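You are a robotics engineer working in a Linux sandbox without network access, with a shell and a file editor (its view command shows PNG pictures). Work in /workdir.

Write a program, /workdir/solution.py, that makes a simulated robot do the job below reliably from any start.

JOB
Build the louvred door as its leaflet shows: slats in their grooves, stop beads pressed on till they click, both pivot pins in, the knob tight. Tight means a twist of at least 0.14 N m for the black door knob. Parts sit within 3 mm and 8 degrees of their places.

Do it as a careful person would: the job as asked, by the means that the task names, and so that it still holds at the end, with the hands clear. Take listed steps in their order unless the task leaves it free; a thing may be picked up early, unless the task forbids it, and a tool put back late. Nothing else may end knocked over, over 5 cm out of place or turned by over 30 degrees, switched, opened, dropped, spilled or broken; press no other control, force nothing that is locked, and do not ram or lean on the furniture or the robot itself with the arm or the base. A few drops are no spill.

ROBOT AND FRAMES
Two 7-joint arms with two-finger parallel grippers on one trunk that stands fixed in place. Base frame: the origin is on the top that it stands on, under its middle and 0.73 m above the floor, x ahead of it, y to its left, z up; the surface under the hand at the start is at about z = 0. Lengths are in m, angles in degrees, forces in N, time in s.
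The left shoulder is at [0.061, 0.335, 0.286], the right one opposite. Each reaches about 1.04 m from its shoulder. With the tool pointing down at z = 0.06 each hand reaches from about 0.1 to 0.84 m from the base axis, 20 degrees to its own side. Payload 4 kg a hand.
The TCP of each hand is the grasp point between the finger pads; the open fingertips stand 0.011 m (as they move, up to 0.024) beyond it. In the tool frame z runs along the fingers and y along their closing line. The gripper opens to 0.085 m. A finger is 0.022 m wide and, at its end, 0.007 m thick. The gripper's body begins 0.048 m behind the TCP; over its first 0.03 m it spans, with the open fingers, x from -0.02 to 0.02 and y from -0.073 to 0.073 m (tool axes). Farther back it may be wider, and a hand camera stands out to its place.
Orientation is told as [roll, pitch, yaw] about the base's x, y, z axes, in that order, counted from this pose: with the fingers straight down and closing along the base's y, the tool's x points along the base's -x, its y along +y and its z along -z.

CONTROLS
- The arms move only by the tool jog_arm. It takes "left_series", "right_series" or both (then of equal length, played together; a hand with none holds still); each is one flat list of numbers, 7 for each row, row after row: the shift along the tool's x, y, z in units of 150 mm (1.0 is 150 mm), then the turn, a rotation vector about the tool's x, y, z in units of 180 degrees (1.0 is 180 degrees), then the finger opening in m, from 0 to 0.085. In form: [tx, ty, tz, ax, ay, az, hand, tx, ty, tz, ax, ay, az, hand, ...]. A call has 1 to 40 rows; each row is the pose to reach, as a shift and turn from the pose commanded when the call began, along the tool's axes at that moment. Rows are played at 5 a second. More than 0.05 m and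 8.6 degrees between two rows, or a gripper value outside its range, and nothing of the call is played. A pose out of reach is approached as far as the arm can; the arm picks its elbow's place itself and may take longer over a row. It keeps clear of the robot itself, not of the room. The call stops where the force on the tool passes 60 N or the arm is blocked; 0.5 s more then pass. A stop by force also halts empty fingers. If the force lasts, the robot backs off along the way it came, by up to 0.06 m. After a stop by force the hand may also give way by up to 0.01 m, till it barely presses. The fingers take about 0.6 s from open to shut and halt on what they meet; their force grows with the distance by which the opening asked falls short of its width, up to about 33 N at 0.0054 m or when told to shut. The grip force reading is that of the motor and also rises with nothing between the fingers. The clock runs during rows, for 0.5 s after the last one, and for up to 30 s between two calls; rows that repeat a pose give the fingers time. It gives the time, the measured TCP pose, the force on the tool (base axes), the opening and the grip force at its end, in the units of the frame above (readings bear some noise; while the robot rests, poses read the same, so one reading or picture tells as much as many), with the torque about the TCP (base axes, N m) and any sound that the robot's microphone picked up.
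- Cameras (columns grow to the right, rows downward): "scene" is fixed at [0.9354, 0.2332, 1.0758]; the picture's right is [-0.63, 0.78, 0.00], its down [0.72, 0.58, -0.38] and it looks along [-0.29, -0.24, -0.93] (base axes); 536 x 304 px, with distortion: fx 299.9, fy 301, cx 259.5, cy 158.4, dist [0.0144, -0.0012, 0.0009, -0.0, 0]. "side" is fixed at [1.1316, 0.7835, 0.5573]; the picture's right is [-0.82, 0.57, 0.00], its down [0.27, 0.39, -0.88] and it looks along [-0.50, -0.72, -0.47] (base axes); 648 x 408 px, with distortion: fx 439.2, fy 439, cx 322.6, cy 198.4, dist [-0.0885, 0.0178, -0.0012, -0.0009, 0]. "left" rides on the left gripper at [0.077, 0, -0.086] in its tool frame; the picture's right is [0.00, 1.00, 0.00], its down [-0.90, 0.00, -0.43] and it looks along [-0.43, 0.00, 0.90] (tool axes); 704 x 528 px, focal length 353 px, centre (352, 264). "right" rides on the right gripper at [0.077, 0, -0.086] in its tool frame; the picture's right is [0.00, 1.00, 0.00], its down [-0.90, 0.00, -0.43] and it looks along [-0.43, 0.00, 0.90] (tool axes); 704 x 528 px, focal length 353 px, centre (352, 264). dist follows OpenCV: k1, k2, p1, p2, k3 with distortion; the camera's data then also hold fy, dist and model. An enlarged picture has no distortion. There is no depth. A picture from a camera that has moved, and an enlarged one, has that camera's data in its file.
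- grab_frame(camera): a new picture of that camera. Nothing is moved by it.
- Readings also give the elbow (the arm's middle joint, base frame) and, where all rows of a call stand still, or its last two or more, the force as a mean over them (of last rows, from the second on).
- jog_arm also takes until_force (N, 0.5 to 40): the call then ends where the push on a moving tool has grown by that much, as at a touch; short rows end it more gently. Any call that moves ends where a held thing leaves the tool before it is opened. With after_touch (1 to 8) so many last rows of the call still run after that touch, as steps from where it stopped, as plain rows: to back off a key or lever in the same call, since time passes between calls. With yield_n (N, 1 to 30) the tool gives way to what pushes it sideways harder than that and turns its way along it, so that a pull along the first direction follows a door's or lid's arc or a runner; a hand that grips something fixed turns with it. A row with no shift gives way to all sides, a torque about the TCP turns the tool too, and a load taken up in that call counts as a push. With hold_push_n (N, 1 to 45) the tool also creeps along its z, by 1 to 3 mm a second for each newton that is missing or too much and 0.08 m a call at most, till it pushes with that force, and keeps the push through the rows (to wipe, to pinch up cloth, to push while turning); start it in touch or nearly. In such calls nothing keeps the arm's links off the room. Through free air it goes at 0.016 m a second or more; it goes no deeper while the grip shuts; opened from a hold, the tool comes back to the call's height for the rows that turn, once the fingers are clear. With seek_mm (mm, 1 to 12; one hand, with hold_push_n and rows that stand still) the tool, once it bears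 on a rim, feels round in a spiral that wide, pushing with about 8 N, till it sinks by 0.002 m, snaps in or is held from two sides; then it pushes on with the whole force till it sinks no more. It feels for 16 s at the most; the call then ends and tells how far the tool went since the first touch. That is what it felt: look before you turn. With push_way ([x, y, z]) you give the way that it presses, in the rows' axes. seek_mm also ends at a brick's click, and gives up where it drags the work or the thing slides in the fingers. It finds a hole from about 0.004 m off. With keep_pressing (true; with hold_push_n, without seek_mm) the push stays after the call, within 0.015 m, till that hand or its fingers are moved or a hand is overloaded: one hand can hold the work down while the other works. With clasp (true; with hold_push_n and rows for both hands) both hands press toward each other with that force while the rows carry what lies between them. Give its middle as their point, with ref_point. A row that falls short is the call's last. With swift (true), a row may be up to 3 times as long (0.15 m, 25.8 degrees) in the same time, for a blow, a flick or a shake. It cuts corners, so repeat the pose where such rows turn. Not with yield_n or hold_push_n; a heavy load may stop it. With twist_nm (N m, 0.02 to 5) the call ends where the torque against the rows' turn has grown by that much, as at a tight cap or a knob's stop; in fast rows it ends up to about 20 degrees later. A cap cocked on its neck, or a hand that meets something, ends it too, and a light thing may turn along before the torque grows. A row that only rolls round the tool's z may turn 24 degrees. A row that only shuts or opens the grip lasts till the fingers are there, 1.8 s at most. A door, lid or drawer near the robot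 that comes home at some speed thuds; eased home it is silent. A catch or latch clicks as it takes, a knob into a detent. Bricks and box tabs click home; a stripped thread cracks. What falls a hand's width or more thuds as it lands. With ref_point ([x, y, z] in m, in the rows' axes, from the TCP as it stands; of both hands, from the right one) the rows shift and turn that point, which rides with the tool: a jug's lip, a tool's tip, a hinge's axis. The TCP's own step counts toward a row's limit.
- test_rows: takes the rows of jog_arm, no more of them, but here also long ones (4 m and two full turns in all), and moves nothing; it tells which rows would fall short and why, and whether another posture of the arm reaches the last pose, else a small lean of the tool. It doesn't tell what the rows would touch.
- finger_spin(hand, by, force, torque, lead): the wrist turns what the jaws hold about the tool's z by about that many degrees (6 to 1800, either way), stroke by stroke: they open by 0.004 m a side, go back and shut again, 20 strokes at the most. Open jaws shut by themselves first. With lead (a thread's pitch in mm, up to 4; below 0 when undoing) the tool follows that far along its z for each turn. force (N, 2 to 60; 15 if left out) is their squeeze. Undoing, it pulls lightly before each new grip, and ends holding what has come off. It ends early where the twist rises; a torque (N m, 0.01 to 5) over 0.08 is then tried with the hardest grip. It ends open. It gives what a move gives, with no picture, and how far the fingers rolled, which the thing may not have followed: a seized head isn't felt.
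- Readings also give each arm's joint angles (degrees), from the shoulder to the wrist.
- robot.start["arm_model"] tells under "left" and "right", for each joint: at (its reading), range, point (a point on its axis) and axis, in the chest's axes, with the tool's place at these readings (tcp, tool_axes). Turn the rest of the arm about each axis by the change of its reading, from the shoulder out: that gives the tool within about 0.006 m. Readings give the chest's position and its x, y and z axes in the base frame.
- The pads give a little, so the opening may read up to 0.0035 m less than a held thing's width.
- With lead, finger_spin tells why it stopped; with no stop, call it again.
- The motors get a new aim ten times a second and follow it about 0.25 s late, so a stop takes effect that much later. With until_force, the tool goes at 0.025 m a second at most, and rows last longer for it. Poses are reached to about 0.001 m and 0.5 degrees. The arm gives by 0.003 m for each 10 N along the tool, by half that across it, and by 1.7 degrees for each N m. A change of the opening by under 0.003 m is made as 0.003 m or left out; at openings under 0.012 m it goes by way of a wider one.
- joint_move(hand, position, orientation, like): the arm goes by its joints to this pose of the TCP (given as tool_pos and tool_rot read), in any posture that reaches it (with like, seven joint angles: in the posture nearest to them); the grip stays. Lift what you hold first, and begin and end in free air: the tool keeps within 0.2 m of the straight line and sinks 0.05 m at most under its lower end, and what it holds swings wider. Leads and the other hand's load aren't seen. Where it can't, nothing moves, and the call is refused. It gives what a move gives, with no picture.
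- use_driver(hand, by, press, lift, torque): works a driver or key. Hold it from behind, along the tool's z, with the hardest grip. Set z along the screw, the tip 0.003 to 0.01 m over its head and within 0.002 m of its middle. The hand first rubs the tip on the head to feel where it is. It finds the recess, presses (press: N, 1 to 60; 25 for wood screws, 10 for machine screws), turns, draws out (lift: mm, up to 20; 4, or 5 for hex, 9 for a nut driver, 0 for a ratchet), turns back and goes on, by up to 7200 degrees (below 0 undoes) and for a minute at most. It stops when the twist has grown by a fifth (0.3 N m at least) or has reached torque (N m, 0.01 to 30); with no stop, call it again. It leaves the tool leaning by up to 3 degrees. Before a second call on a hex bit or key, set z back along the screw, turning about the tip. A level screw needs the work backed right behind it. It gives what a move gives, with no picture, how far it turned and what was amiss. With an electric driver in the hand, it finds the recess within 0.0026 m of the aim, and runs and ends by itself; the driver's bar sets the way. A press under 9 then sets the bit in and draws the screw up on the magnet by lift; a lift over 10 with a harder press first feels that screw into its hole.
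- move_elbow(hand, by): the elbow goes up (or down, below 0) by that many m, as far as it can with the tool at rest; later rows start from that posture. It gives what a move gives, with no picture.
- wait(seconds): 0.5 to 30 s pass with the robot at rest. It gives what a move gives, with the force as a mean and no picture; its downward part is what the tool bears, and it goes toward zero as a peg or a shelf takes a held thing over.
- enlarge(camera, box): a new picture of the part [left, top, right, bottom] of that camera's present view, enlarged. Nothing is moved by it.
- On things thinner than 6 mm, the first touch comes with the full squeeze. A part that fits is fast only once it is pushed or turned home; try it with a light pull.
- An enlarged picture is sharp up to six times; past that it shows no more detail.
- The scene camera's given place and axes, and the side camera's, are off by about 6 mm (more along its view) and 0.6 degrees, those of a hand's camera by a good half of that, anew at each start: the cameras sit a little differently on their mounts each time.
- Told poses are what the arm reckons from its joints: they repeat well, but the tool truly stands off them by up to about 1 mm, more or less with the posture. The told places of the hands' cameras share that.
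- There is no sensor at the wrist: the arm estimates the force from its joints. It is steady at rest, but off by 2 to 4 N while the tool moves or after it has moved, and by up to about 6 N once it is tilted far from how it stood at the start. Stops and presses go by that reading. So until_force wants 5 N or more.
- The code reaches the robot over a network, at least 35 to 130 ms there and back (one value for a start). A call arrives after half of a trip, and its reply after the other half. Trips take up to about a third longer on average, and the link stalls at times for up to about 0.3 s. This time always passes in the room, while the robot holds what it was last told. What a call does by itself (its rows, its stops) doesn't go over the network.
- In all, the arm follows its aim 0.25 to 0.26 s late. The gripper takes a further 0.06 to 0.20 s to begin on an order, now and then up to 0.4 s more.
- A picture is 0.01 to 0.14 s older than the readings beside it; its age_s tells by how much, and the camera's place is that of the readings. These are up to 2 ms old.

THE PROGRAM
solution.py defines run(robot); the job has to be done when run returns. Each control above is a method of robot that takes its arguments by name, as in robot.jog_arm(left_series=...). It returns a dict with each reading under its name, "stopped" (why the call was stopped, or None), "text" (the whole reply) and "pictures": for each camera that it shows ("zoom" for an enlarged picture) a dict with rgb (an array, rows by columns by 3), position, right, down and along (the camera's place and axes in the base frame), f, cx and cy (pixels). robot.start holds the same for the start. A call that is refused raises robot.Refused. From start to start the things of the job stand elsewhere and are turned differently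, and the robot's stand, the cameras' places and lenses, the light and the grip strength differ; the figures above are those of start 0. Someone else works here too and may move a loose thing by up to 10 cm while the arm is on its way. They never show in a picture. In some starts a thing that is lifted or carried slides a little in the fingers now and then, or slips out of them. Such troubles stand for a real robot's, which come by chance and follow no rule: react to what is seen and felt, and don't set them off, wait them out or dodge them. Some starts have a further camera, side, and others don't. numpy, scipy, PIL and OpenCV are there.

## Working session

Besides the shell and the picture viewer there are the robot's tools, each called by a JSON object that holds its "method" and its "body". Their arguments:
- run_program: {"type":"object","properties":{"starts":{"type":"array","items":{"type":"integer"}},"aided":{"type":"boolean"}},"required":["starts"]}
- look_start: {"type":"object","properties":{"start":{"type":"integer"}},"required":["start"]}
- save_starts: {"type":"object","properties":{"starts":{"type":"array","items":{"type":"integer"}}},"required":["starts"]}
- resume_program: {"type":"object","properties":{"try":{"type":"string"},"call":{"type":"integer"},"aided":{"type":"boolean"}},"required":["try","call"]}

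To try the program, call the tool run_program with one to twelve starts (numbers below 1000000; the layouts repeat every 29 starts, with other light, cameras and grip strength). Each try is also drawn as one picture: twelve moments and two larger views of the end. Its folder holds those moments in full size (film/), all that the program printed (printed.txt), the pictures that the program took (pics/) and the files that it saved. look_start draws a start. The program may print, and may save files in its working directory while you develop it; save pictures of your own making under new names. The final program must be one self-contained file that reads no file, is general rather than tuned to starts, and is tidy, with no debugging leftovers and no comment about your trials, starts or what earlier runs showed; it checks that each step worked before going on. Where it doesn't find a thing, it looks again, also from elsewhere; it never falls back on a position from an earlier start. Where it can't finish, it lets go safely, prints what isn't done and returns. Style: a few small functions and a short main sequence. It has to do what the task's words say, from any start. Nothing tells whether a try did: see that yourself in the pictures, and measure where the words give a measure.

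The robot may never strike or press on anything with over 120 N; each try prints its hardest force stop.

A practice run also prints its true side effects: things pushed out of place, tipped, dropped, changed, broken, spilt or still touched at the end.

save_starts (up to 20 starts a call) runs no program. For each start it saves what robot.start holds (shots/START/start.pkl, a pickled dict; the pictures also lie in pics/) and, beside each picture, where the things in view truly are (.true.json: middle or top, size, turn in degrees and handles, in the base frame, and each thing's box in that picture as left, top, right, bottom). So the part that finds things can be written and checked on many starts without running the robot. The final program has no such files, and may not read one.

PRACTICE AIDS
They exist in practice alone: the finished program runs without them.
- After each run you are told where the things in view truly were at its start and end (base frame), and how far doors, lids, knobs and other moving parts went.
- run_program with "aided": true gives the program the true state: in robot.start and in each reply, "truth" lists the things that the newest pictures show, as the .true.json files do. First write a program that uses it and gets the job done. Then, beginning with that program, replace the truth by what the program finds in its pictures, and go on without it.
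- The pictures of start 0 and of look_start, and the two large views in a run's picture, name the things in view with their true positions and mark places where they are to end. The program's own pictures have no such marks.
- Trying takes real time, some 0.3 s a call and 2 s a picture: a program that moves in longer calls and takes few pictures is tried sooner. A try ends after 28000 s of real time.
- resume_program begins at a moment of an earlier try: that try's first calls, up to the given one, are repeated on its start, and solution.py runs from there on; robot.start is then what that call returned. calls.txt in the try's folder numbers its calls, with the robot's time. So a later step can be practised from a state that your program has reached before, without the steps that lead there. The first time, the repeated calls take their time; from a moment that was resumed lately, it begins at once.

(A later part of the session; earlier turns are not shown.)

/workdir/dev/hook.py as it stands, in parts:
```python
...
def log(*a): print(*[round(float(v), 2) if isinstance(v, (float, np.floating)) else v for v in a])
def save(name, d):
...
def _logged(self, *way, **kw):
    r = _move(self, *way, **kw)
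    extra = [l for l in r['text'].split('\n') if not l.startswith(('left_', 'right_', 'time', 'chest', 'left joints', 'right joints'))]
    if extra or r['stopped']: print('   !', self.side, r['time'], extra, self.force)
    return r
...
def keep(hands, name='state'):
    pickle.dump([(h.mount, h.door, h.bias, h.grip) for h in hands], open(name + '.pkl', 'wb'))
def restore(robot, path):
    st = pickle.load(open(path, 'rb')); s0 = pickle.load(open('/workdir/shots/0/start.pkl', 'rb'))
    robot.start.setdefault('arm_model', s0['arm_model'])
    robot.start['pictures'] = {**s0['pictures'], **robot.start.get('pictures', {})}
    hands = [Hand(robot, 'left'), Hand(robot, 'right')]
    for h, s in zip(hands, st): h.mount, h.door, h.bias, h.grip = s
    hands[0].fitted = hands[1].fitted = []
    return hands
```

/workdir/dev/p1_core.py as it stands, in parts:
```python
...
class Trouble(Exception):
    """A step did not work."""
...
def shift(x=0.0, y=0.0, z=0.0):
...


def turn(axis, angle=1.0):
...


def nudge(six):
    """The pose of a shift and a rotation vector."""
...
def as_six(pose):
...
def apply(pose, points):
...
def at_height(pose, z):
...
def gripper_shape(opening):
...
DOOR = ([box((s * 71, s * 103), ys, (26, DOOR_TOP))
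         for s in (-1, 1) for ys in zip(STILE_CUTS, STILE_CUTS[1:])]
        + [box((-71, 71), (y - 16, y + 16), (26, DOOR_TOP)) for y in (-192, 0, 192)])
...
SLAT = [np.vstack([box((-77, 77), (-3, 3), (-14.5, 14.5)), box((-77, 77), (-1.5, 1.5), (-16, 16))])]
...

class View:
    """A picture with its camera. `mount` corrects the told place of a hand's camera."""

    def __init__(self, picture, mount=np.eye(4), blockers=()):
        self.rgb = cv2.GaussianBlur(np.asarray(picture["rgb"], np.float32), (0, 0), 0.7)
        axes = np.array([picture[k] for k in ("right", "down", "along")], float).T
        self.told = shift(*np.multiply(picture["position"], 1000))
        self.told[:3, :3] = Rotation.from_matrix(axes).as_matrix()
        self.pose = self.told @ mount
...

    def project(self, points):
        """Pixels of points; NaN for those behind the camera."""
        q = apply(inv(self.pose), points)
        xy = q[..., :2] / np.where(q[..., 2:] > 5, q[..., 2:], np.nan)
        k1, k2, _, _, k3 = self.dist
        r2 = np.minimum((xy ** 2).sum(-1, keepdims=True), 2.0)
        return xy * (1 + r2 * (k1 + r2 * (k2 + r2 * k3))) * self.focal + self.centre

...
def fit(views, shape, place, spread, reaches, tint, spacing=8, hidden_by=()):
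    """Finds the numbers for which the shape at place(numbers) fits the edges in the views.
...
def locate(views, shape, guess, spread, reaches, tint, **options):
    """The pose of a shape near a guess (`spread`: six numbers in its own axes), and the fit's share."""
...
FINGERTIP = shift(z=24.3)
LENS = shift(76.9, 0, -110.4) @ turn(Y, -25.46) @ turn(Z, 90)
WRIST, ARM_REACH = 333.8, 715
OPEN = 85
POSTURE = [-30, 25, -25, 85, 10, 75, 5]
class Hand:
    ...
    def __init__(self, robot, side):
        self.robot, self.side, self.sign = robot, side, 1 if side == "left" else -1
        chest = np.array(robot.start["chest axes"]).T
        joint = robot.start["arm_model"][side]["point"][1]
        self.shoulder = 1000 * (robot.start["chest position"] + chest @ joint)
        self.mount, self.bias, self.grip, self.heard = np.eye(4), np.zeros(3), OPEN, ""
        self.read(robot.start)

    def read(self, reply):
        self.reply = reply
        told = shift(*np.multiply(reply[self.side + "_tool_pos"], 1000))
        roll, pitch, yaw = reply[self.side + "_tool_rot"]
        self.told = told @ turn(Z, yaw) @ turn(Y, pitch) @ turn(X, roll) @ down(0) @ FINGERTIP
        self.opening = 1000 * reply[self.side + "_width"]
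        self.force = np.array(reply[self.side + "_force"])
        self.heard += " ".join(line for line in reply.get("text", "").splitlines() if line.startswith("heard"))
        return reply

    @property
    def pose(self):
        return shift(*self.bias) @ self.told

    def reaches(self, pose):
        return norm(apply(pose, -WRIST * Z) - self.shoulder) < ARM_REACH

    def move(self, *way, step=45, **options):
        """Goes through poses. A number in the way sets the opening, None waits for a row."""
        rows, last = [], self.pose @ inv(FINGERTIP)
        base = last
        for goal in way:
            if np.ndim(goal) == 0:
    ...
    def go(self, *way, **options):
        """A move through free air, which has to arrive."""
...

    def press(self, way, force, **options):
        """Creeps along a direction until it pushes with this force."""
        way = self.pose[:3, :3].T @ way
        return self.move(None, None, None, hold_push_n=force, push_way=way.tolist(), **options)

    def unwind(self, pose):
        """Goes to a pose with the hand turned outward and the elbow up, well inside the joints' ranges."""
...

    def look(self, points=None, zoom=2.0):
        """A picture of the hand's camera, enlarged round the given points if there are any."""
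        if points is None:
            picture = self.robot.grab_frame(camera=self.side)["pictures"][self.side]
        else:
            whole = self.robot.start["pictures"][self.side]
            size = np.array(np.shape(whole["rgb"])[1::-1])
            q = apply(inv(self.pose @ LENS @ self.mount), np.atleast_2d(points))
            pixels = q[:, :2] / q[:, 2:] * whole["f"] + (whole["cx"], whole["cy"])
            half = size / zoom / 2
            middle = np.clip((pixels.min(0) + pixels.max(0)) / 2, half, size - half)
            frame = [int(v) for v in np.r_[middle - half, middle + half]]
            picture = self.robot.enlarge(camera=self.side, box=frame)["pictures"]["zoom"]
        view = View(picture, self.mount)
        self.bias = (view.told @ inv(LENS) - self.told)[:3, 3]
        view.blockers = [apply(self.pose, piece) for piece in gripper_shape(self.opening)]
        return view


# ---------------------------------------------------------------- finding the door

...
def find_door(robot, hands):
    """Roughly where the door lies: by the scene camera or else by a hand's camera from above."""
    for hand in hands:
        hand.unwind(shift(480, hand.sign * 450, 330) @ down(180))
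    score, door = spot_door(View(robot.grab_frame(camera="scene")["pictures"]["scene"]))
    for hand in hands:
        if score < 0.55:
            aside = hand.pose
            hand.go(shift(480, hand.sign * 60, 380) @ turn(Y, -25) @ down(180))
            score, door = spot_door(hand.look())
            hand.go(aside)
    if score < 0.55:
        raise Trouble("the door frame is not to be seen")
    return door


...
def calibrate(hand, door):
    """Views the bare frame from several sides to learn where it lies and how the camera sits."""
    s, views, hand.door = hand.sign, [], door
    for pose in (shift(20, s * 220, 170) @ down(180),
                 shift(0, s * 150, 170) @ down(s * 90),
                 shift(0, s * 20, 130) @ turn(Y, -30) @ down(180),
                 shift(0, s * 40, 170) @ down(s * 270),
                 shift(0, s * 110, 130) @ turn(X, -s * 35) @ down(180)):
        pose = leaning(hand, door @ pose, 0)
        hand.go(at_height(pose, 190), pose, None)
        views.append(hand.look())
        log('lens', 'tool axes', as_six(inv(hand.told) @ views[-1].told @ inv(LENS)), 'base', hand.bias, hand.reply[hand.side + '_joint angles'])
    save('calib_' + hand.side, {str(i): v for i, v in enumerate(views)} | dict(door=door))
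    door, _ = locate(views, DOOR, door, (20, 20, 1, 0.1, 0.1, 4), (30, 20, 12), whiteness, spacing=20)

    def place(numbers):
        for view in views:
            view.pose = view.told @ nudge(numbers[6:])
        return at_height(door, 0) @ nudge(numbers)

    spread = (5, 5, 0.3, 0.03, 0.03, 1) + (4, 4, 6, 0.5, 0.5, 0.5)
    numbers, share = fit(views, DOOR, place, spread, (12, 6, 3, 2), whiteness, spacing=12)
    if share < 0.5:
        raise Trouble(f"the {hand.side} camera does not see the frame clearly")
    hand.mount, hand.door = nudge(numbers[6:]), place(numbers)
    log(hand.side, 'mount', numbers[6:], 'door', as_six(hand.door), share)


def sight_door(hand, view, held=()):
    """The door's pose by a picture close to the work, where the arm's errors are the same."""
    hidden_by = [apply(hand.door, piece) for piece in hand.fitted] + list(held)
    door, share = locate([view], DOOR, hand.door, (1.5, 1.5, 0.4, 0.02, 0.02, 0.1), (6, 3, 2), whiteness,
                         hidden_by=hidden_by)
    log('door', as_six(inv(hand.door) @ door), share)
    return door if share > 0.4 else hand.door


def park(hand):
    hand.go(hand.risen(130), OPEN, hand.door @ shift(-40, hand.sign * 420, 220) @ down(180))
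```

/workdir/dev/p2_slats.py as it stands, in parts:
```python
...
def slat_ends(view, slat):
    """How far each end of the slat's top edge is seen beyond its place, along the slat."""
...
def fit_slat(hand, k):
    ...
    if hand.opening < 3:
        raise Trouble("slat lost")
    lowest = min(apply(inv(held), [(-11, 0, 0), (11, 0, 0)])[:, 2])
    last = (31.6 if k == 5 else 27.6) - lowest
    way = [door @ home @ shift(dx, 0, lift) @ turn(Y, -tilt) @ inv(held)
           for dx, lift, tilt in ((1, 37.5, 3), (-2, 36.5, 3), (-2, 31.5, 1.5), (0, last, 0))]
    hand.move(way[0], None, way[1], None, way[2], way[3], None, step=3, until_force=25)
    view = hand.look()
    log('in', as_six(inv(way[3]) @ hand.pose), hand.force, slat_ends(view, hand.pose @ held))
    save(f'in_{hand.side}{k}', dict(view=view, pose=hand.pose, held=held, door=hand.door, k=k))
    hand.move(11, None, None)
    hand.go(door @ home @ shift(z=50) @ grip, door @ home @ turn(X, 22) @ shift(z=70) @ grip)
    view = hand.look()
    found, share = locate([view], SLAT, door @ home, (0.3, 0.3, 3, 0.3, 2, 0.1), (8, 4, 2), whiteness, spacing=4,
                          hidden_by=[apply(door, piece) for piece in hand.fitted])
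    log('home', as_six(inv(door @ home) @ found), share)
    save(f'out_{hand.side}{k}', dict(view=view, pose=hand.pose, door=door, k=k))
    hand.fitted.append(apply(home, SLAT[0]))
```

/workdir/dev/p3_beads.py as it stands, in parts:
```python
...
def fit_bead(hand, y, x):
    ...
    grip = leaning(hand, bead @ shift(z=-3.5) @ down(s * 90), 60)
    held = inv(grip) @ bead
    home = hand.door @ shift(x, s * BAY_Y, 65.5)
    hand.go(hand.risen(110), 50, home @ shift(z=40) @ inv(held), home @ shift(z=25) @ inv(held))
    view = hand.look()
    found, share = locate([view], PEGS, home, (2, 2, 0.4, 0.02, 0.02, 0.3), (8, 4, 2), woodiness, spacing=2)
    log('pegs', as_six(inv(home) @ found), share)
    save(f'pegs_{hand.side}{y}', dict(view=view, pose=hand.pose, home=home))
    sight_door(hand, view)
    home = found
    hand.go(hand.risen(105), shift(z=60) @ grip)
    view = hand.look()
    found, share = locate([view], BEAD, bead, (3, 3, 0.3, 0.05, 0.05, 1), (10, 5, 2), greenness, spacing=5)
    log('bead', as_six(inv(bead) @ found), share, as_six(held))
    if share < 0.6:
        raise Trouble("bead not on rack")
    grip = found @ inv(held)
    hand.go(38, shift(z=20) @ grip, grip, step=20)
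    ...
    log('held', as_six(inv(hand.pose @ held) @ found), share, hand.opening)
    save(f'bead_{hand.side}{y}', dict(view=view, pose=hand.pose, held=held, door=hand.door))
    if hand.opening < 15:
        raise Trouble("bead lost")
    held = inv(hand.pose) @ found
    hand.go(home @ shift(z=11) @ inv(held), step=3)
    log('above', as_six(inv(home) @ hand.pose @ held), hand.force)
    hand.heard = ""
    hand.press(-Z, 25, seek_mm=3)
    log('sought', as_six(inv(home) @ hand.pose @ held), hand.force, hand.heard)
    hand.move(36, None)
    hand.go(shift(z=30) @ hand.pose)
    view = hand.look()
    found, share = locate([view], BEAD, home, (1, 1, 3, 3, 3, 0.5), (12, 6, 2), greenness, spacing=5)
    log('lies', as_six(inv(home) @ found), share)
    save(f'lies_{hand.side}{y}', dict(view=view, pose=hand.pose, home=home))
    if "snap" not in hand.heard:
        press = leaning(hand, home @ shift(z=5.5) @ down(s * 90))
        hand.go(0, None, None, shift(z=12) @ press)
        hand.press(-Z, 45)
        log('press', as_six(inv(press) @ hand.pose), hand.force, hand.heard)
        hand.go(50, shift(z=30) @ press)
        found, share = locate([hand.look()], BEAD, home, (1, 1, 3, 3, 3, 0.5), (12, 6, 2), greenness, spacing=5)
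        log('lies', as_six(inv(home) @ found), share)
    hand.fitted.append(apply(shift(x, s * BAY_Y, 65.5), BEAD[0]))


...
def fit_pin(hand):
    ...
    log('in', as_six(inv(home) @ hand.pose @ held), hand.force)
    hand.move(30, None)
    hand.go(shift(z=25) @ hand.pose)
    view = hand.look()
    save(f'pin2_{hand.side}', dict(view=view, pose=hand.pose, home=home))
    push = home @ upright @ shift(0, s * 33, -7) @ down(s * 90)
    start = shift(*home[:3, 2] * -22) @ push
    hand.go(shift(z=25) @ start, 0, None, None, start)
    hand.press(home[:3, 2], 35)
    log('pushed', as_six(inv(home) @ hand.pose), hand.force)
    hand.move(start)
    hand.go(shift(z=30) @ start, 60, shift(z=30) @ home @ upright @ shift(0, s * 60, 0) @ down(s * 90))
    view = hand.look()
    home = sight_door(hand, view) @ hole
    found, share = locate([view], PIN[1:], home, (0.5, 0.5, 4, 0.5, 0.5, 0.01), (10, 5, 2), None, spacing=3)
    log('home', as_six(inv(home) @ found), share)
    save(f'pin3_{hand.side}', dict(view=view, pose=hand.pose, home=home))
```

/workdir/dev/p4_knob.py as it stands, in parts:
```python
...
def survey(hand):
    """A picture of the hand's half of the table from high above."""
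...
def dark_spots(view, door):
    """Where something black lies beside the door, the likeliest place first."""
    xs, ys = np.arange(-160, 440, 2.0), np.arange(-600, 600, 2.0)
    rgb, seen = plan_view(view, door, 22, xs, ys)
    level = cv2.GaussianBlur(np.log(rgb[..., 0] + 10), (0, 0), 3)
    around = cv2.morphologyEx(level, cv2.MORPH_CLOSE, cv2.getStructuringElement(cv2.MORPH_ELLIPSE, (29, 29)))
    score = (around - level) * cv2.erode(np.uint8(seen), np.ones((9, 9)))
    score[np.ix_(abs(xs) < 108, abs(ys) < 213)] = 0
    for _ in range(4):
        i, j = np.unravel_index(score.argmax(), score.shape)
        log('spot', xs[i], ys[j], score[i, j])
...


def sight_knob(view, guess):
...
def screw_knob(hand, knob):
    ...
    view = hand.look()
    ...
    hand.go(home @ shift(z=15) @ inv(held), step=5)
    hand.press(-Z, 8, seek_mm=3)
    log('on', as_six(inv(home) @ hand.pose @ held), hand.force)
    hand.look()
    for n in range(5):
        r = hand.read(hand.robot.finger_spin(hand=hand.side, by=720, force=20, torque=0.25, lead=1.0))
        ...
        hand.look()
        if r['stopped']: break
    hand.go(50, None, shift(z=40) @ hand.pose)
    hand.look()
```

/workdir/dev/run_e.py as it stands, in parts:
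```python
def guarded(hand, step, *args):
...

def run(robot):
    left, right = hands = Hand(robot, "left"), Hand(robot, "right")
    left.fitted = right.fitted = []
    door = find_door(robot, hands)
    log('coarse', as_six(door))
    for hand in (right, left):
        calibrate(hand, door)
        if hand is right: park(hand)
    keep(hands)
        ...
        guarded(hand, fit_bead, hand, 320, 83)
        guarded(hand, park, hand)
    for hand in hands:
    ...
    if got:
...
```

```bash
cd /workdir
python - <<'E'
s=open('dev/p1_core.py').read()
a=s.index('class View:'); b=s.index('    def project(')
s=s[:a]+'''def camera_pose(picture):
    axes = np.array([picture[k] for k in ("right", "down", "along")], float).T
    pose = shift(*np.multiply(picture["position"], 1000))
    pose[:3, :3] = Rotation.from_matrix(axes).as_matrix()
    return pose


class View:
    """A picture with its camera's pose. `blockers` are pieces that hide whatever lies behind them."""

    def __init__(self, picture, pose=None, blockers=()):
        self.rgb = cv2.GaussianBlur(np.asarray(picture["rgb"], np.float32), (0, 0), 0.7)
        self.pose = camera_pose(picture) if pose is None else pose
        self.focal = np.array([picture["f"], picture.get("fy", picture["f"])])
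        self.centre = np.array([picture["cx"], picture["cy"]]) - 0.5
        self.dist = np.array(picture.get("dist", np.zeros(5)), float)
        self.size = np.array(self.rgb.shape[1::-1])
        self.blockers = list(blockers)

'''+s[b:]
s=s.replace("LENS = shift(76.9, 0, -110.4) @ turn(Y, -25.46) @ turn(Z, 90)\n","")
s=s.replace('''        self.mount, self.bias, self.grip, self.heard = np.eye(4), np.zeros(3), OPEN, ""
        self.read(robot.start)
''','''        self.grip, self.heard = OPEN, ""
        self.read(robot.start)
        self.lens = inv(self.pose) @ camera_pose(robot.start["pictures"][side])
''')
s=s.replace("self.told = told @ turn(Z, yaw)","self.pose = told @ turn(Z, yaw)")
s=s.replace('''    @property
    def pose(self):
        return shift(*self.bias) @ self.told

''','')
a=s.index('    def look(self'); b=s.index('# ---------------------------------------------------------------- finding the door')
s=s[:a]+'''    def look(self):
        reply = self.read(self.robot.grab_frame(camera=self.side))
        return View(reply["pictures"][self.side], self.pose @ self.lens,
                    [apply(self.pose, piece) for piece in gripper_shape(self.opening)])


'''+s[b:]
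s=s.replace('''    def press(self, way, force, **options):
        """Creeps along a direction until it pushes with this force."""
        way = self.pose[:3, :3].T @ way
        return self.move(None, None, None, hold_push_n''','''    def press(self, way, force, rows=10, **options):
        """Creeps along a direction until it pushes with this force."""
        way = self.pose[:3, :3].T @ way
        return self.move(*[None] * rows, hold_push_n''')
import re
s=re.sub(r"        log\('lens'.*\n","",s)
a=s.index("    door, _ = locate(views, DOOR, door"); b=s.index("def sight_door")
s=s[:a]+'''    door, _ = locate(views, DOOR, door, (20, 20, 5, 0.01, 0.01, 4), (30, 20, 12), whiteness, spacing=20)
    told = [view.pose for view in views]

    def place(numbers):
        for view, pose in zip(views, told):
            view.pose = pose @ nudge(numbers[3:])
        return at_height(door, 0) @ shift(*numbers[:2]) @ turn(Z, numbers[2])

    numbers, share = fit(views, DOOR, place, (5, 5, 1, 4, 4, 8, 0.5, 0.5, 0.5), (20, 12, 6, 3, 2), whiteness, spacing=12)
    if share < 0.5:
        raise Trouble(f"the {hand.side} camera does not see the frame clearly")
    hand.lens, hand.door = hand.lens @ nudge(numbers[3:]), place(numbers)
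    log(hand.side, 'mount', numbers[3:], 'door', as_six(hand.door), share)


'''+s[b:]
open('dev/p1_core.py','w').write(s)

s=open('dev/p2_slats.py').read()
s=s.replace("""    found, share = locate([view], SLAT, door @ home, (0.3, 0.3, 3, 0.3, 2, 0.1)""","""    home = home @ turn(X, -1.4)
    found, share = locate([view], SLAT, door @ home, (0.3, 0.3, 3, 0.3, 2, 0.1)""")
s=s.replace("""    hand.fitted.append(apply(home, SLAT[0]))""","""    if share < 0.4:
        raise Trouble("slat not home")
    hand.fitted.append(apply(home, SLAT[0]))""")
s=s.replace("hand.force, slat_ends(view, hand.pose @ held))","hand.force, slat_ends(view, hand.pose @ held), hand.reply[hand.side + '_joint angles'], hand.reply[hand.side + '_elbow'][2])")
open('dev/p2_slats.py','w').write(s)

s=open('dev/p3_beads.py').read()
s=s.replace('''    hand.press(-Z, 25, seek_mm=3)
    log('sought', as_six(inv(home) @ hand.pose @ held), hand.force, hand.heard)
''','''    hand.press(-Z, 7, 8)
    log('light', as_six(inv(home) @ hand.pose @ held), hand.force, hand.heard)
    if (inv(home) @ hand.pose @ held)[2, 3] > 4.5:
        hand.press(-Z, 25, 3, seek_mm=3)
    elif "snap" not in hand.heard:
        hand.press(-Z, 28)
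    log('pressed', as_six(inv(home) @ hand.pose @ held), hand.force, hand.heard)
''')
s=s.replace("hand.press(-Z, 45)","hand.press(-Z, 45, 15)").replace("hand.press(home[:3, 2], 35)","hand.press(home[:3, 2], 35, 20)")
s=s.replace("    sight_door(hand, view)\n    home = found","    home = found")
open('dev/p3_beads.py','w').write(s)

s=open('dev/p4_knob.py').read()
s=s.replace('''    hand.press(-Z, 8, seek_mm=3)
    log('on', as_six(inv(home) @ hand.pose @ held), hand.force)
    hand.look()
''','''    hand.press(-Z, 6, 8)
    log('on', as_six(inv(home) @ hand.pose @ held), hand.force)
    if (inv(home) @ hand.pose @ held)[2, 3] > 7:
        hand.press(-Z, 8, 3, seek_mm=3)
        log('on', as_six(inv(home) @ hand.pose @ held), hand.force)
''')
s=s.replace('''        hand.look()
        if r['stopped']: break
    hand.go(50, None, shift(z=40) @ hand.pose)
    hand.look()
''','''        if r['stopped']: break
    hand.go(50, None, shift(z=40) @ hand.pose)
    view = hand.look()
    save('knob_end', dict(view=view, door=door))
    found, share = sight_knob(view, home)
    log('knob', as_six(inv(home) @ found), share)
''')
s=s.replace("np.arange(-160, 440, 2.0)","np.arange(-130, 440, 2.0)")
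open('dev/p4_knob.py','w').write(s)

s=open('dev/hook.py').read()
s=s.replace("'chest', 'left joints', 'right joints'","'chest', 'hardest press', 'stops so far'")
s=s.replace("(h.mount, h.door, h.bias, h.grip)","(h.lens, h.door, h.grip)").replace("h.mount, h.door, h.bias, h.grip = s","h.lens, h.door, h.grip = s")
open('dev/hook.py','w').write(s)

s=open('dev/run_e.py').read()
s=s.replace('''        hand.look()
        survey(hand)
        hand.robot.grab_frame(camera='scene')
''','''        hand.look()
        hand.robot.grab_frame(camera='scene')
        raise SystemExit
''').replace("def run(robot):","def run(robot):\n    try:\n        whole(robot)\n    except SystemExit:\n        pass\n\n\ndef whole(robot):")
s=s.replace("guarded(hand, park, hand)","park(hand)")
open('dev/run_e.py','w').write(s)
E
cat dev/p[1-9]_*.py dev/hook.py dev/run_e.py > solution.py; python -c "import solution"
```

```text
(no output)
```

{"method": "run_program", "body": {"starts": [6,9,4,21]}}

```text
start 6: the program crashed; ended at 18 s after 5 calls; force stops 0; side effects: none; picture: runs/013_start6/film.png
truly, at the start (base frame, m): white louvre slat middle [0.605, -0.296, 0.028], turned -178.0 degrees; white louvre slat middle [0.605, -0.326, 0.028], turned -178.0 degrees; white louvre slat middle [0.605, -0.356, 0.028], turned -178.0 degrees; white louvre slat middle [0.605, -0.386, 0.028], turned -178.0 degrees; white louvre slat middle [0.605, -0.416, 0.028], turned -178.0 degrees; white louvre slat middle [0.605, -0.446, 0.028], turned -178.0 degrees; white louvre slat middle [0.605, 0.216, 0.028], turned -178.0 degrees; white louvre slat middle [0.605, 0.246, 0.028], turned -178.0 degrees; white louvre slat middle [0.605, 0.276, 0.028], turned -178.0 degrees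; white louvre slat middle [0.605, 0.306, 0.028], turned -178.0 degrees; white louvre slat middle [0.605, 0.336, 0.028], turned -178.0 degrees; white louvre slat middle [0.605, 0.366, 0.028], turned -178.0 degrees; pivot pin middle [0.741, -0.374, 0.029], turned 0.0 degrees; pivot pin middle [0.741, 0.294, 0.029], turned 180.0 degrees; green stop bead middle [0.815, -0.36, 0.025], turned 90.0 degrees; green stop bead middle [0.815, -0.165, 0.025], turned 90.0 degrees
truly, at the end (base frame, m): white louvre slat middle [0.605, -0.296, 0.028], turned -178.0 degrees; white louvre slat middle [0.605, -0.326, 0.028], turned -178.0 degrees; white louvre slat middle [0.605, -0.356, 0.028], turned -178.0 degrees; white louvre slat middle [0.605, -0.386, 0.028], turned -178.0 degrees; white louvre slat middle [0.605, -0.416, 0.028], turned -178.0 degrees; white louvre slat middle [0.605, -0.446, 0.028], turned -178.0 degrees; white louvre slat middle [0.605, 0.216, 0.028], turned -178.0 degrees; white louvre slat middle [0.605, 0.246, 0.028], turned -178.0 degrees; white louvre slat middle [0.605, 0.276, 0.028], turned -178.0 degrees; white louvre slat middle [0.605, 0.306, 0.028], turned -178.0 degrees; white louvre slat middle [0.605, 0.336, 0.028], turned -178.0 degrees; white louvre slat middle [0.605, 0.366, 0.028], turned -178.0 degrees; pivot pin middle [0.741, -0.374, 0.029], turned 0.0 degrees; pivot pin middle [0.741, 0.294, 0.029], turned 180.0 degrees; green stop bead middle [0.815, -0.36, 0.025], turned 90.0 degrees; green stop bead middle [0.815, -0.165, 0.025], turned 90.0 degrees
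coarse [634. -32.   0.   0.   0.   0.]
   ! right 17.7 ["right joints allow a turn about the tool's z of: [180.0, -210.0]"] [0.3 0.5 1. ]
Traceback (most recent call last):
  File "solution.py", line 839, in run
    whole(robot)
    ~~~~~^^^^^^^
  File "solution.py", line 850, in whole
    calibrate(hand, door)
    ~~~~~~~~~^^^^^^^^^^^^
  File "solution.py", line 393, in calibrate
    views.append(hand.look())
                 ~~~~~~~~~^^
  File "solution.py", line 336, in look
    reply = self.read(self.robot.grab_frame(camera=self.side))
  File "solution.py", line 275, in read
    told = shift(*np.multiply(reply[self.side + "_tool_pos"], 1000))
                              ~~~~~^^^^^^^^^^^^^^^^^^^^^^^^^
KeyError: 'right_tool_pos'

start 9: the program crashed; ended at 17 s after 5 calls; force stops 0; side effects: none; picture: runs/013_start9/film.png
truly, at the start (base frame, m): white louvre slat middle [0.455, -0.346, 0.028], turned -180.0 degrees; white louvre slat middle [0.455, -0.376, 0.028], turned -180.0 degrees; white louvre slat middle [0.455, -0.406, 0.028], turned -180.0 degrees; white louvre slat middle [0.455, -0.436, 0.028], turned -180.0 degrees; white louvre slat middle [0.455, -0.466, 0.028], turned -180.0 degrees; white louvre slat middle [0.455, -0.496, 0.028], turned -180.0 degrees; white louvre slat middle [0.455, 0.166, 0.028], turned -180.0 degrees; white louvre slat middle [0.455, 0.196, 0.028], turned -180.0 degrees; white louvre slat middle [0.455, 0.226, 0.028], turned -180.0 degrees; white louvre slat middle [0.455, 0.256, 0.028], turned -180.0 degrees; white louvre slat middle [0.455, 0.286, 0.028], turned -180.0 degrees; white louvre slat middle [0.455, 0.316, 0.028], turned -180.0 degrees; pivot pin middle [0.591, -0.424, 0.029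], turned 0.0 degrees; pivot pin middle [0.591, 0.244, 0.029], turned 180.0 degrees; green stop bead middle [0.665, -0.41, 0.025], turned 90.0 degrees; green stop bead middle [0.665, -0.215, 0.025], turned 90.0 degrees
truly, at the end (base frame, m): white louvre slat middle [0.455, -0.346, 0.028], turned -180.0 degrees; white louvre slat middle [0.455, -0.376, 0.028], turned -180.0 degrees; white louvre slat middle [0.455, -0.406, 0.028], turned -180.0 degrees; white louvre slat middle [0.455, -0.436, 0.028], turned -180.0 degrees; white louvre slat middle [0.455, -0.466, 0.028], turned -180.0 degrees; white louvre slat middle [0.455, -0.496, 0.028], turned -180.0 degrees; white louvre slat middle [0.455, 0.166, 0.028], turned -180.0 degrees; white louvre slat middle [0.455, 0.196, 0.028], turned -180.0 degrees; white louvre slat middle [0.455, 0.226, 0.028], turned -180.0 degrees; white louvre slat middle [0.455, 0.256, 0.028], turned -180.0 degrees; white louvre slat middle [0.455, 0.286, 0.028], turned -180.0 degrees; white louvre slat middle [0.455, 0.316, 0.028], turned -180.0 degrees; pivot pin middle [0.591, -0.424, 0.029], turned 0.0 degrees; pivot pin middle [0.591, 0.244, 0.029], turned 180.0 degrees; green stop bead middle [0.665, -0.41, 0.025], turned 90.0 degrees; green stop bead middle [0.665, -0.215, 0.025], turned 90.0 degrees
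coarse [482. -88.   0.   0.   0.   0.]
   ! right 17.2 ["right joints allow a turn about the tool's z of: [230.0, -240.0]"] [ 1.7 -0.4  0.5]
Traceback (most recent call last):
  File "solution.py", line 839, in run
    whole(robot)
    ~~~~~^^^^^^^
  File "solution.py", line 850, in whole
    calibrate(hand, door)
    ~~~~~~~~~^^^^^^^^^^^^
  File "solution.py", line 393, in calibrate
    views.append(hand.look())
                 ~~~~~~~~~^^
  File "solution.py", line 336, in look
    reply = self.read(self.robot.grab_frame(camera=self.side))
  File "solution.py", line 275, in read
    told = shift(*np.multiply(reply[self.side + "_tool_pos"], 1000))
                              ~~~~~^^^^^^^^^^^^^^^^^^^^^^^^^
KeyError: 'right_tool_pos'

start 4: the program crashed; ended at 20 s after 6 calls; force stops 0; side effects: none; picture: runs/013_start4/film.png
truly, at the start (base frame, m): white louvre slat middle [0.505, -0.146, 0.028], turned 180.0 degrees; white louvre slat middle [0.505, -0.176, 0.028], turned 180.0 degrees; white louvre slat middle [0.505, -0.206, 0.028], turned 180.0 degrees; white louvre slat middle [0.505, -0.236, 0.028], turned 180.0 degrees; white louvre slat middle [0.505, -0.266, 0.028], turned 180.0 degrees; white louvre slat middle [0.505, -0.296, 0.028], turned 180.0 degrees; white louvre slat middle [0.505, 0.366, 0.028], turned 180.0 degrees; white louvre slat middle [0.505, 0.396, 0.028], turned 180.0 degrees; white louvre slat middle [0.505, 0.426, 0.028], turned 180.0 degrees; white louvre slat middle [0.505, 0.456, 0.028], turned 180.0 degrees; white louvre slat middle [0.505, 0.486, 0.028], turned 180.0 degrees; white louvre slat middle [0.505, 0.516, 0.028], turned 180.0 degrees; pivot pin middle [0.641, -0.224, 0.029], turned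 0.0 degrees; pivot pin middle [0.641, 0.444, 0.029], turned 180.0 degrees; green stop bead middle [0.715, -0.21, 0.025], turned 90.0 degrees; green stop bead middle [0.715, -0.015, 0.025], turned 90.0 degrees
truly, at the end (base frame, m): white louvre slat middle [0.505, -0.146, 0.028], turned 180.0 degrees; white louvre slat middle [0.505, -0.176, 0.028], turned 180.0 degrees; white louvre slat middle [0.505, -0.206, 0.028], turned 180.0 degrees; white louvre slat middle [0.505, -0.236, 0.028], turned 180.0 degrees; white louvre slat middle [0.505, -0.266, 0.028], turned 180.0 degrees; white louvre slat middle [0.505, -0.296, 0.028], turned 180.0 degrees; white louvre slat middle [0.505, 0.366, 0.028], turned 180.0 degrees; white louvre slat middle [0.505, 0.396, 0.028], turned 180.0 degrees; white louvre slat middle [0.505, 0.426, 0.028], turned 180.0 degrees; white louvre slat middle [0.505, 0.456, 0.028], turned 180.0 degrees; white louvre slat middle [0.505, 0.486, 0.028], turned 180.0 degrees; white louvre slat middle [0.505, 0.516, 0.028], turned 180.0 degrees; pivot pin middle [0.641, -0.224, 0.029], turned 0.0 degrees; pivot pin middle [0.641, 0.444, 0.029], turned 180.0 degrees; green stop bead middle [0.715, -0.21, 0.025], turned 90.0 degrees; green stop bead middle [0.715, -0.015, 0.025], turned 90.0 degrees
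coarse [538. 112.   0.   0.   0.   0.]
   ! right 18.4 ["right joints allow a turn about the tool's z of: [190.0, -240.0]"] [-0.9  1.2  0.6]
   ! right 19.4 ["right joints allow a turn about the tool's z of: [190.0, -240.0]"] [-1.1  0.   0.2]
Traceback (most recent call last):
  File "solution.py", line 839, in run
    whole(robot)
    ~~~~~^^^^^^^
  File "solution.py", line 850, in whole
    calibrate(hand, door)
    ~~~~~~~~~^^^^^^^^^^^^
  File "solution.py", line 393, in calibrate
    views.append(hand.look())
                 ~~~~~~~~~^^
  File "solution.py", line 336, in look
    reply = self.read(self.robot.grab_frame(camera=self.side))
  File "solution.py", line 275, in read
    told = shift(*np.multiply(reply[self.side + "_tool_pos"], 1000))
                              ~~~~~^^^^^^^^^^^^^^^^^^^^^^^^^
KeyError: 'right_tool_pos'

start 21: the program crashed; ended at 19 s after 5 calls; force stops 0; side effects: none; picture: runs/013_start21/film.png
truly, at the start (base frame, m): white louvre slat middle [0.555, -0.296, 0.028], turned 179.0 degrees; white louvre slat middle [0.555, -0.326, 0.028], turned 179.0 degrees; white louvre slat middle [0.555, -0.356, 0.028], turned 179.0 degrees; white louvre slat middle [0.555, -0.386, 0.028], turned 179.0 degrees; white louvre slat middle [0.555, -0.416, 0.028], turned 179.0 degrees; white louvre slat middle [0.555, -0.446, 0.028], turned 179.0 degrees; white louvre slat middle [0.555, 0.216, 0.028], turned 179.0 degrees; white louvre slat middle [0.555, 0.246, 0.028], turned 179.0 degrees; white louvre slat middle [0.555, 0.276, 0.028], turned 179.0 degrees; white louvre slat middle [0.555, 0.306, 0.028], turned 179.0 degrees; white louvre slat middle [0.555, 0.336, 0.028], turned 179.0 degrees; white louvre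 slat middle [0.555, 0.366, 0.028], turned 179.0 degrees; pivot pin middle [0.691, -0.374, 0.029], turned 0.0 degrees; pivot pin middle [0.691, 0.294, 0.029], turned 180.0 degrees; green stop bead middle [0.765, -0.36, 0.025], turned 90.0 degrees; green stop bead middle [0.765, -0.165, 0.025], turned 90.0 degrees
truly, at the end (base frame, m): white louvre slat middle [0.555, -0.296, 0.028], turned 179.0 degrees; white louvre slat middle [0.555, -0.326, 0.028], turned 179.0 degrees; white louvre slat middle [0.555, -0.356, 0.028], turned 179.0 degrees; white louvre slat middle [0.555, -0.386, 0.028], turned 179.0 degrees; white louvre slat middle [0.555, -0.416, 0.028], turned 179.0 degrees; white louvre slat middle [0.555, -0.446, 0.028], turned 179.0 degrees; white louvre slat middle [0.555, 0.216, 0.028], turned 179.0 degrees; white louvre slat middle [0.555, 0.246, 0.028], turned 179.0 degrees; white louvre slat middle [0.555, 0.276, 0.028], turned 179.0 degrees; white louvre slat middle [0.555, 0.306, 0.028], turned 179.0 degrees; white louvre slat middle [0.555, 0.336, 0.028], turned 179.0 degrees; white louvre slat middle [0.555, 0.366, 0.028], turned 179.0 degrees; pivot pin middle [0.691, -0.374, 0.029], turned 0.0 degrees; pivot pin middle [0.691, 0.294, 0.029], turned 180.0 degrees; green stop bead middle [0.765, -0.36, 0.025], turned 90.0 degrees; green stop bead middle [0.765, -0.165, 0.025], turned 90.0 degrees
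coarse [598. -36.   0.   0.   0.   0.]
   ! right 19.2 ["right joints allow a turn about the tool's z of: [200.0, -220.0]"] [-0.2 -0.7  2.6]
Traceback (most recent call last):
  File "solution.py", line 839, in run
    whole(robot)
    ~~~~~^^^^^^^
  File "solution.py", line 850, in whole
    calibrate(hand, door)
    ~~~~~~~~~^^^^^^^^^^^^
  File "solution.py", line 393, in calibrate
    views.append(hand.look())
                 ~~~~~~~~~^^
  File "solution.py", line 336, in look
    reply = self.read(self.robot.grab_frame(camera=self.side))
  File "solution.py", line 275, in read
    told = shift(*np.multiply(reply[self.side + "_tool_pos"], 1000))
                              ~~~~~^^^^^^^^^^^^^^^^^^^^^^^^^
KeyError: 'right_tool_pos'
```

```bash
cd /workdir; python - <<'E'
s=open('dev/p1_core.py').read()
s=s.replace('''        reply = self.read(self.robot.grab_frame(camera=self.side))
        return View(reply["pictures"][self.side], self.pose @ self.lens,
                    [apply(self.pose, piece) for piece in gripper_shape(self.opening)])''','''        picture = self.robot.grab_frame(camera=self.side)["pictures"][self.side]
        return View(picture, self.pose @ self.lens, [apply(self.pose, piece) for piece in gripper_shape(self.opening)])''')
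open('dev/p1_core.py','w').write(s)
s=open('dev/hook.py').read()
s=s.replace("'hardest press',","'hardest press', 'left joints', 'right joints',")
open('dev/hook.py','w').write(s)
E
cat dev/p[1-9]_*.py dev/hook.py dev/run_e.py > solution.py; python -c "import solution"
```

```text
(no output)
```

{"method": "run_program", "body": {"starts": [6]}}

```text
start 6: the program ran to its end; ended at 159 s after 105 calls; force stops 0; side effects: none; picture: runs/014_start6/film.png
truly, at the start (base frame, m): white louvre slat middle [0.605, -0.296, 0.028], turned -178.0 degrees; white louvre slat middle [0.605, -0.326, 0.028], turned -178.0 degrees; white louvre slat middle [0.605, -0.356, 0.028], turned -178.0 degrees; white louvre slat middle [0.605, -0.386, 0.028], turned -178.0 degrees; white louvre slat middle [0.605, -0.416, 0.028], turned -178.0 degrees; white louvre slat middle [0.605, -0.446, 0.028], turned -178.0 degrees; white louvre slat middle [0.605, 0.216, 0.028], turned -178.0 degrees; white louvre slat middle [0.605, 0.246, 0.028], turned -178.0 degrees; white louvre slat middle [0.605, 0.276, 0.028], turned -178.0 degrees; white louvre slat middle [0.605, 0.306, 0.028], turned -178.0 degrees; white louvre slat middle [0.605, 0.336, 0.028], turned -178.0 degrees; white louvre slat middle [0.605, 0.366, 0.028], turned -178.0 degrees; pivot pin middle [0.741, -0.374, 0.029], turned 0.0 degrees; pivot pin middle [0.741, 0.294, 0.029], turned 180.0 degrees; green stop bead middle [0.815, -0.36, 0.025], turned 90.0 degrees; green stop bead middle [0.815, -0.165, 0.025], turned 90.0 degrees
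truly, at the end (base frame, m): white louvre slat middle [0.598, -0.308, 0.025], turned -90.0 degrees; white louvre slat middle [0.605, -0.328, 0.028], turned -90.0 degrees; white louvre slat middle [0.605, -0.356, 0.028], turned -172.0 degrees; white louvre slat middle [0.605, -0.386, 0.028], turned -172.0 degrees; white louvre slat middle [0.605, -0.416, 0.028], turned -172.0 degrees; white louvre slat middle [0.605, -0.446, 0.028], turned -172.0 degrees; white louvre slat middle [0.634, -0.005, 0.043], turned 90.0 degrees; white louvre slat middle [0.635, 0.019, 0.043], turned 90.0 degrees; white louvre slat middle [0.634, 0.043, 0.043], turned 90.0 degrees; white louvre slat middle [0.635, 0.067, 0.043], turned 90.0 degrees; white louvre slat middle [0.634, 0.091, 0.043], turned 90.0 degrees; white louvre slat middle [0.634, 0.116, 0.043], turned 90.0 degrees; pivot pin middle [0.741, -0.374, 0.029], turned 0.0 degrees; pivot pin middle [0.741, 0.294, 0.029], turned 180.0 degrees; green stop bead middle [0.815, -0.36, 0.025], turned 90.0 degrees; green stop bead middle [0.815, -0.165, 0.025], turned 90.0 degrees
2] [-0.2  0.5  0.3] [-0.   -0.25] [-10.0, 53.1, -40.5, 104.4, -3.1, -0.6, -12.6] 0.54
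home [ 0.22 -0.07 -2.98 -0.54 -1.17 -0.04] 0.8
== fit_slat left [1] 71.6
rack 1 [-0.63 -0.18  0.45  0.04  0.    0.12] 1.0 [-0.  0.]
grip 6.1 [-0.13  0.58  0.57  0.01 -0.1  -0.12] [0.25 0.25]
door [-0.9  -0.43  0.15  0.    0.    0.1 ] 0.91
ready 6.1 [ 0.5  -0.25]
in [ 0.66 -0.37 -0.05 -0.41  0.17 -0.12] [-0.5  0.5 -1.6] [0.5  0.25] [-14.3, 53.7, -42.5, 105.4, -5.9, 0.2, -6.9] 0.54
home [ 0.07  0.43 -1.32  0.12 -0.24  0.01] 0.81
== fit_slat left [2] 87.0
rack 2 [-0.43 -0.23  0.37  0.02  0.    0.08] 1.0 [-0.25  0.  ]
grip 6.1 [ 0.21  0.22 -0.28  0.1   0.1   0.21] [-0.25  0.  ]
door [-0.52 -0.2   0.21  0.01  0.    0.16] 0.98
ready 6.1 [-0.25 -0.25]
in [ 0.24 -0.06  0.24 -0.31 -0.02 -0.  ] [-1.5 -0.1  0.5] [-0.25 -0.25] [-18.0, 53.8, -43.6, 106.3, -6.5, 1.1, -3.4] 0.54
home [ 0.02 -0.16 -1.08 -0.33 -0.06 -0.01] 0.78
== fit_slat left [3] 102.0
rack 3 [-0.38 -0.25  0.36  0.06 -0.    0.09] 1.0 [-0.  0.]
grip 6.1 [-0.03  0.84  0.17 -0.3  -0.   -0.17] [-0.25 -0.25]
door [-0.72 -0.42  0.34 -0.01  0.01  0.09] 0.97
ready 6.1 [-0.   -0.25]
in [-0.56 -0.33 -0.28 -0.12  0.02 -0.01] [0.8 0.  0.1] [-0.25 -0.5 ] [-22.2, 54.4, -45.3, 107.1, -8.0, 2.5, 0.7] 0.53
home [ 0.27  0.09  0.61 -0.49 -0.38 -0.03] 0.75
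== fit_slat left [4] 116.9
rack 4 [-0.44 -0.31  0.44  0.09 -0.    0.  ] 1.0 [-0.  0.]
grip 6.1 [-0.01 -0.    0.05  0.4  -0.   -0.26] [-0.25 -0.25]
door [-0.84 -0.33  0.02  0.01  0.01  0.07] 0.92
ready 6.1 [-0.   -0.75]
in [-0.08 -0.53  0.48  0.08  0.17  0.05] [-1.3 -0.8  0. ] [-0.75 -0.25] [-24.7, 53.8, -45.0, 107.4, -9.0, 4.0, 3.3] 0.54
home [ 0.19  0.31 -1.4   0.27 -0.73 -0.03] 0.78
== fit_slat left [5] 132.3
rack 5 [-0.62 -0.5   0.38  0.07 -0.    0.07] 1.0 [-0.25  0.  ]
grip 6.1 [-0.36  0.22  0.61  0.32 -0.1   0.28] [-0.  0.]
door [-0.91 -0.61  0.37 -0.01  0.01  0.06] 0.9
ready 6.1 [-0.  0.]
in [ 0.12 -0.23  0.19  0.13  0.14  0.15] [-0.1 -0.1 -0.5] [-0.  0.] [-29.0, 53.9, -46.5, 107.5, -6.0, 6.4, 3.5] 0.54
home [-0.13 -0.03  0.61  0.23  0.11  0.02] 0.78
== fit_slat right [0] 36.8
rack 0 [-0.41  0.4   0.42 -0.06 -0.   -0.  ] 1.0 [-0.25  0.  ]
grip 6.1 [ 0.35  0.81  0.06  0.06 -0.   -0.  ] [17.75  0.  ]
   ! right 158.8 ['stopped in row 4 (right hand): the held thing left the tool; the commanded pose is now the measured one'] [-0.6 -1.3  2. ]
TROUBLE the right hand was stopped: stopped in row 4 (right hand): the held thing left the tool; the commanded pose is now the measured one 158.8
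```

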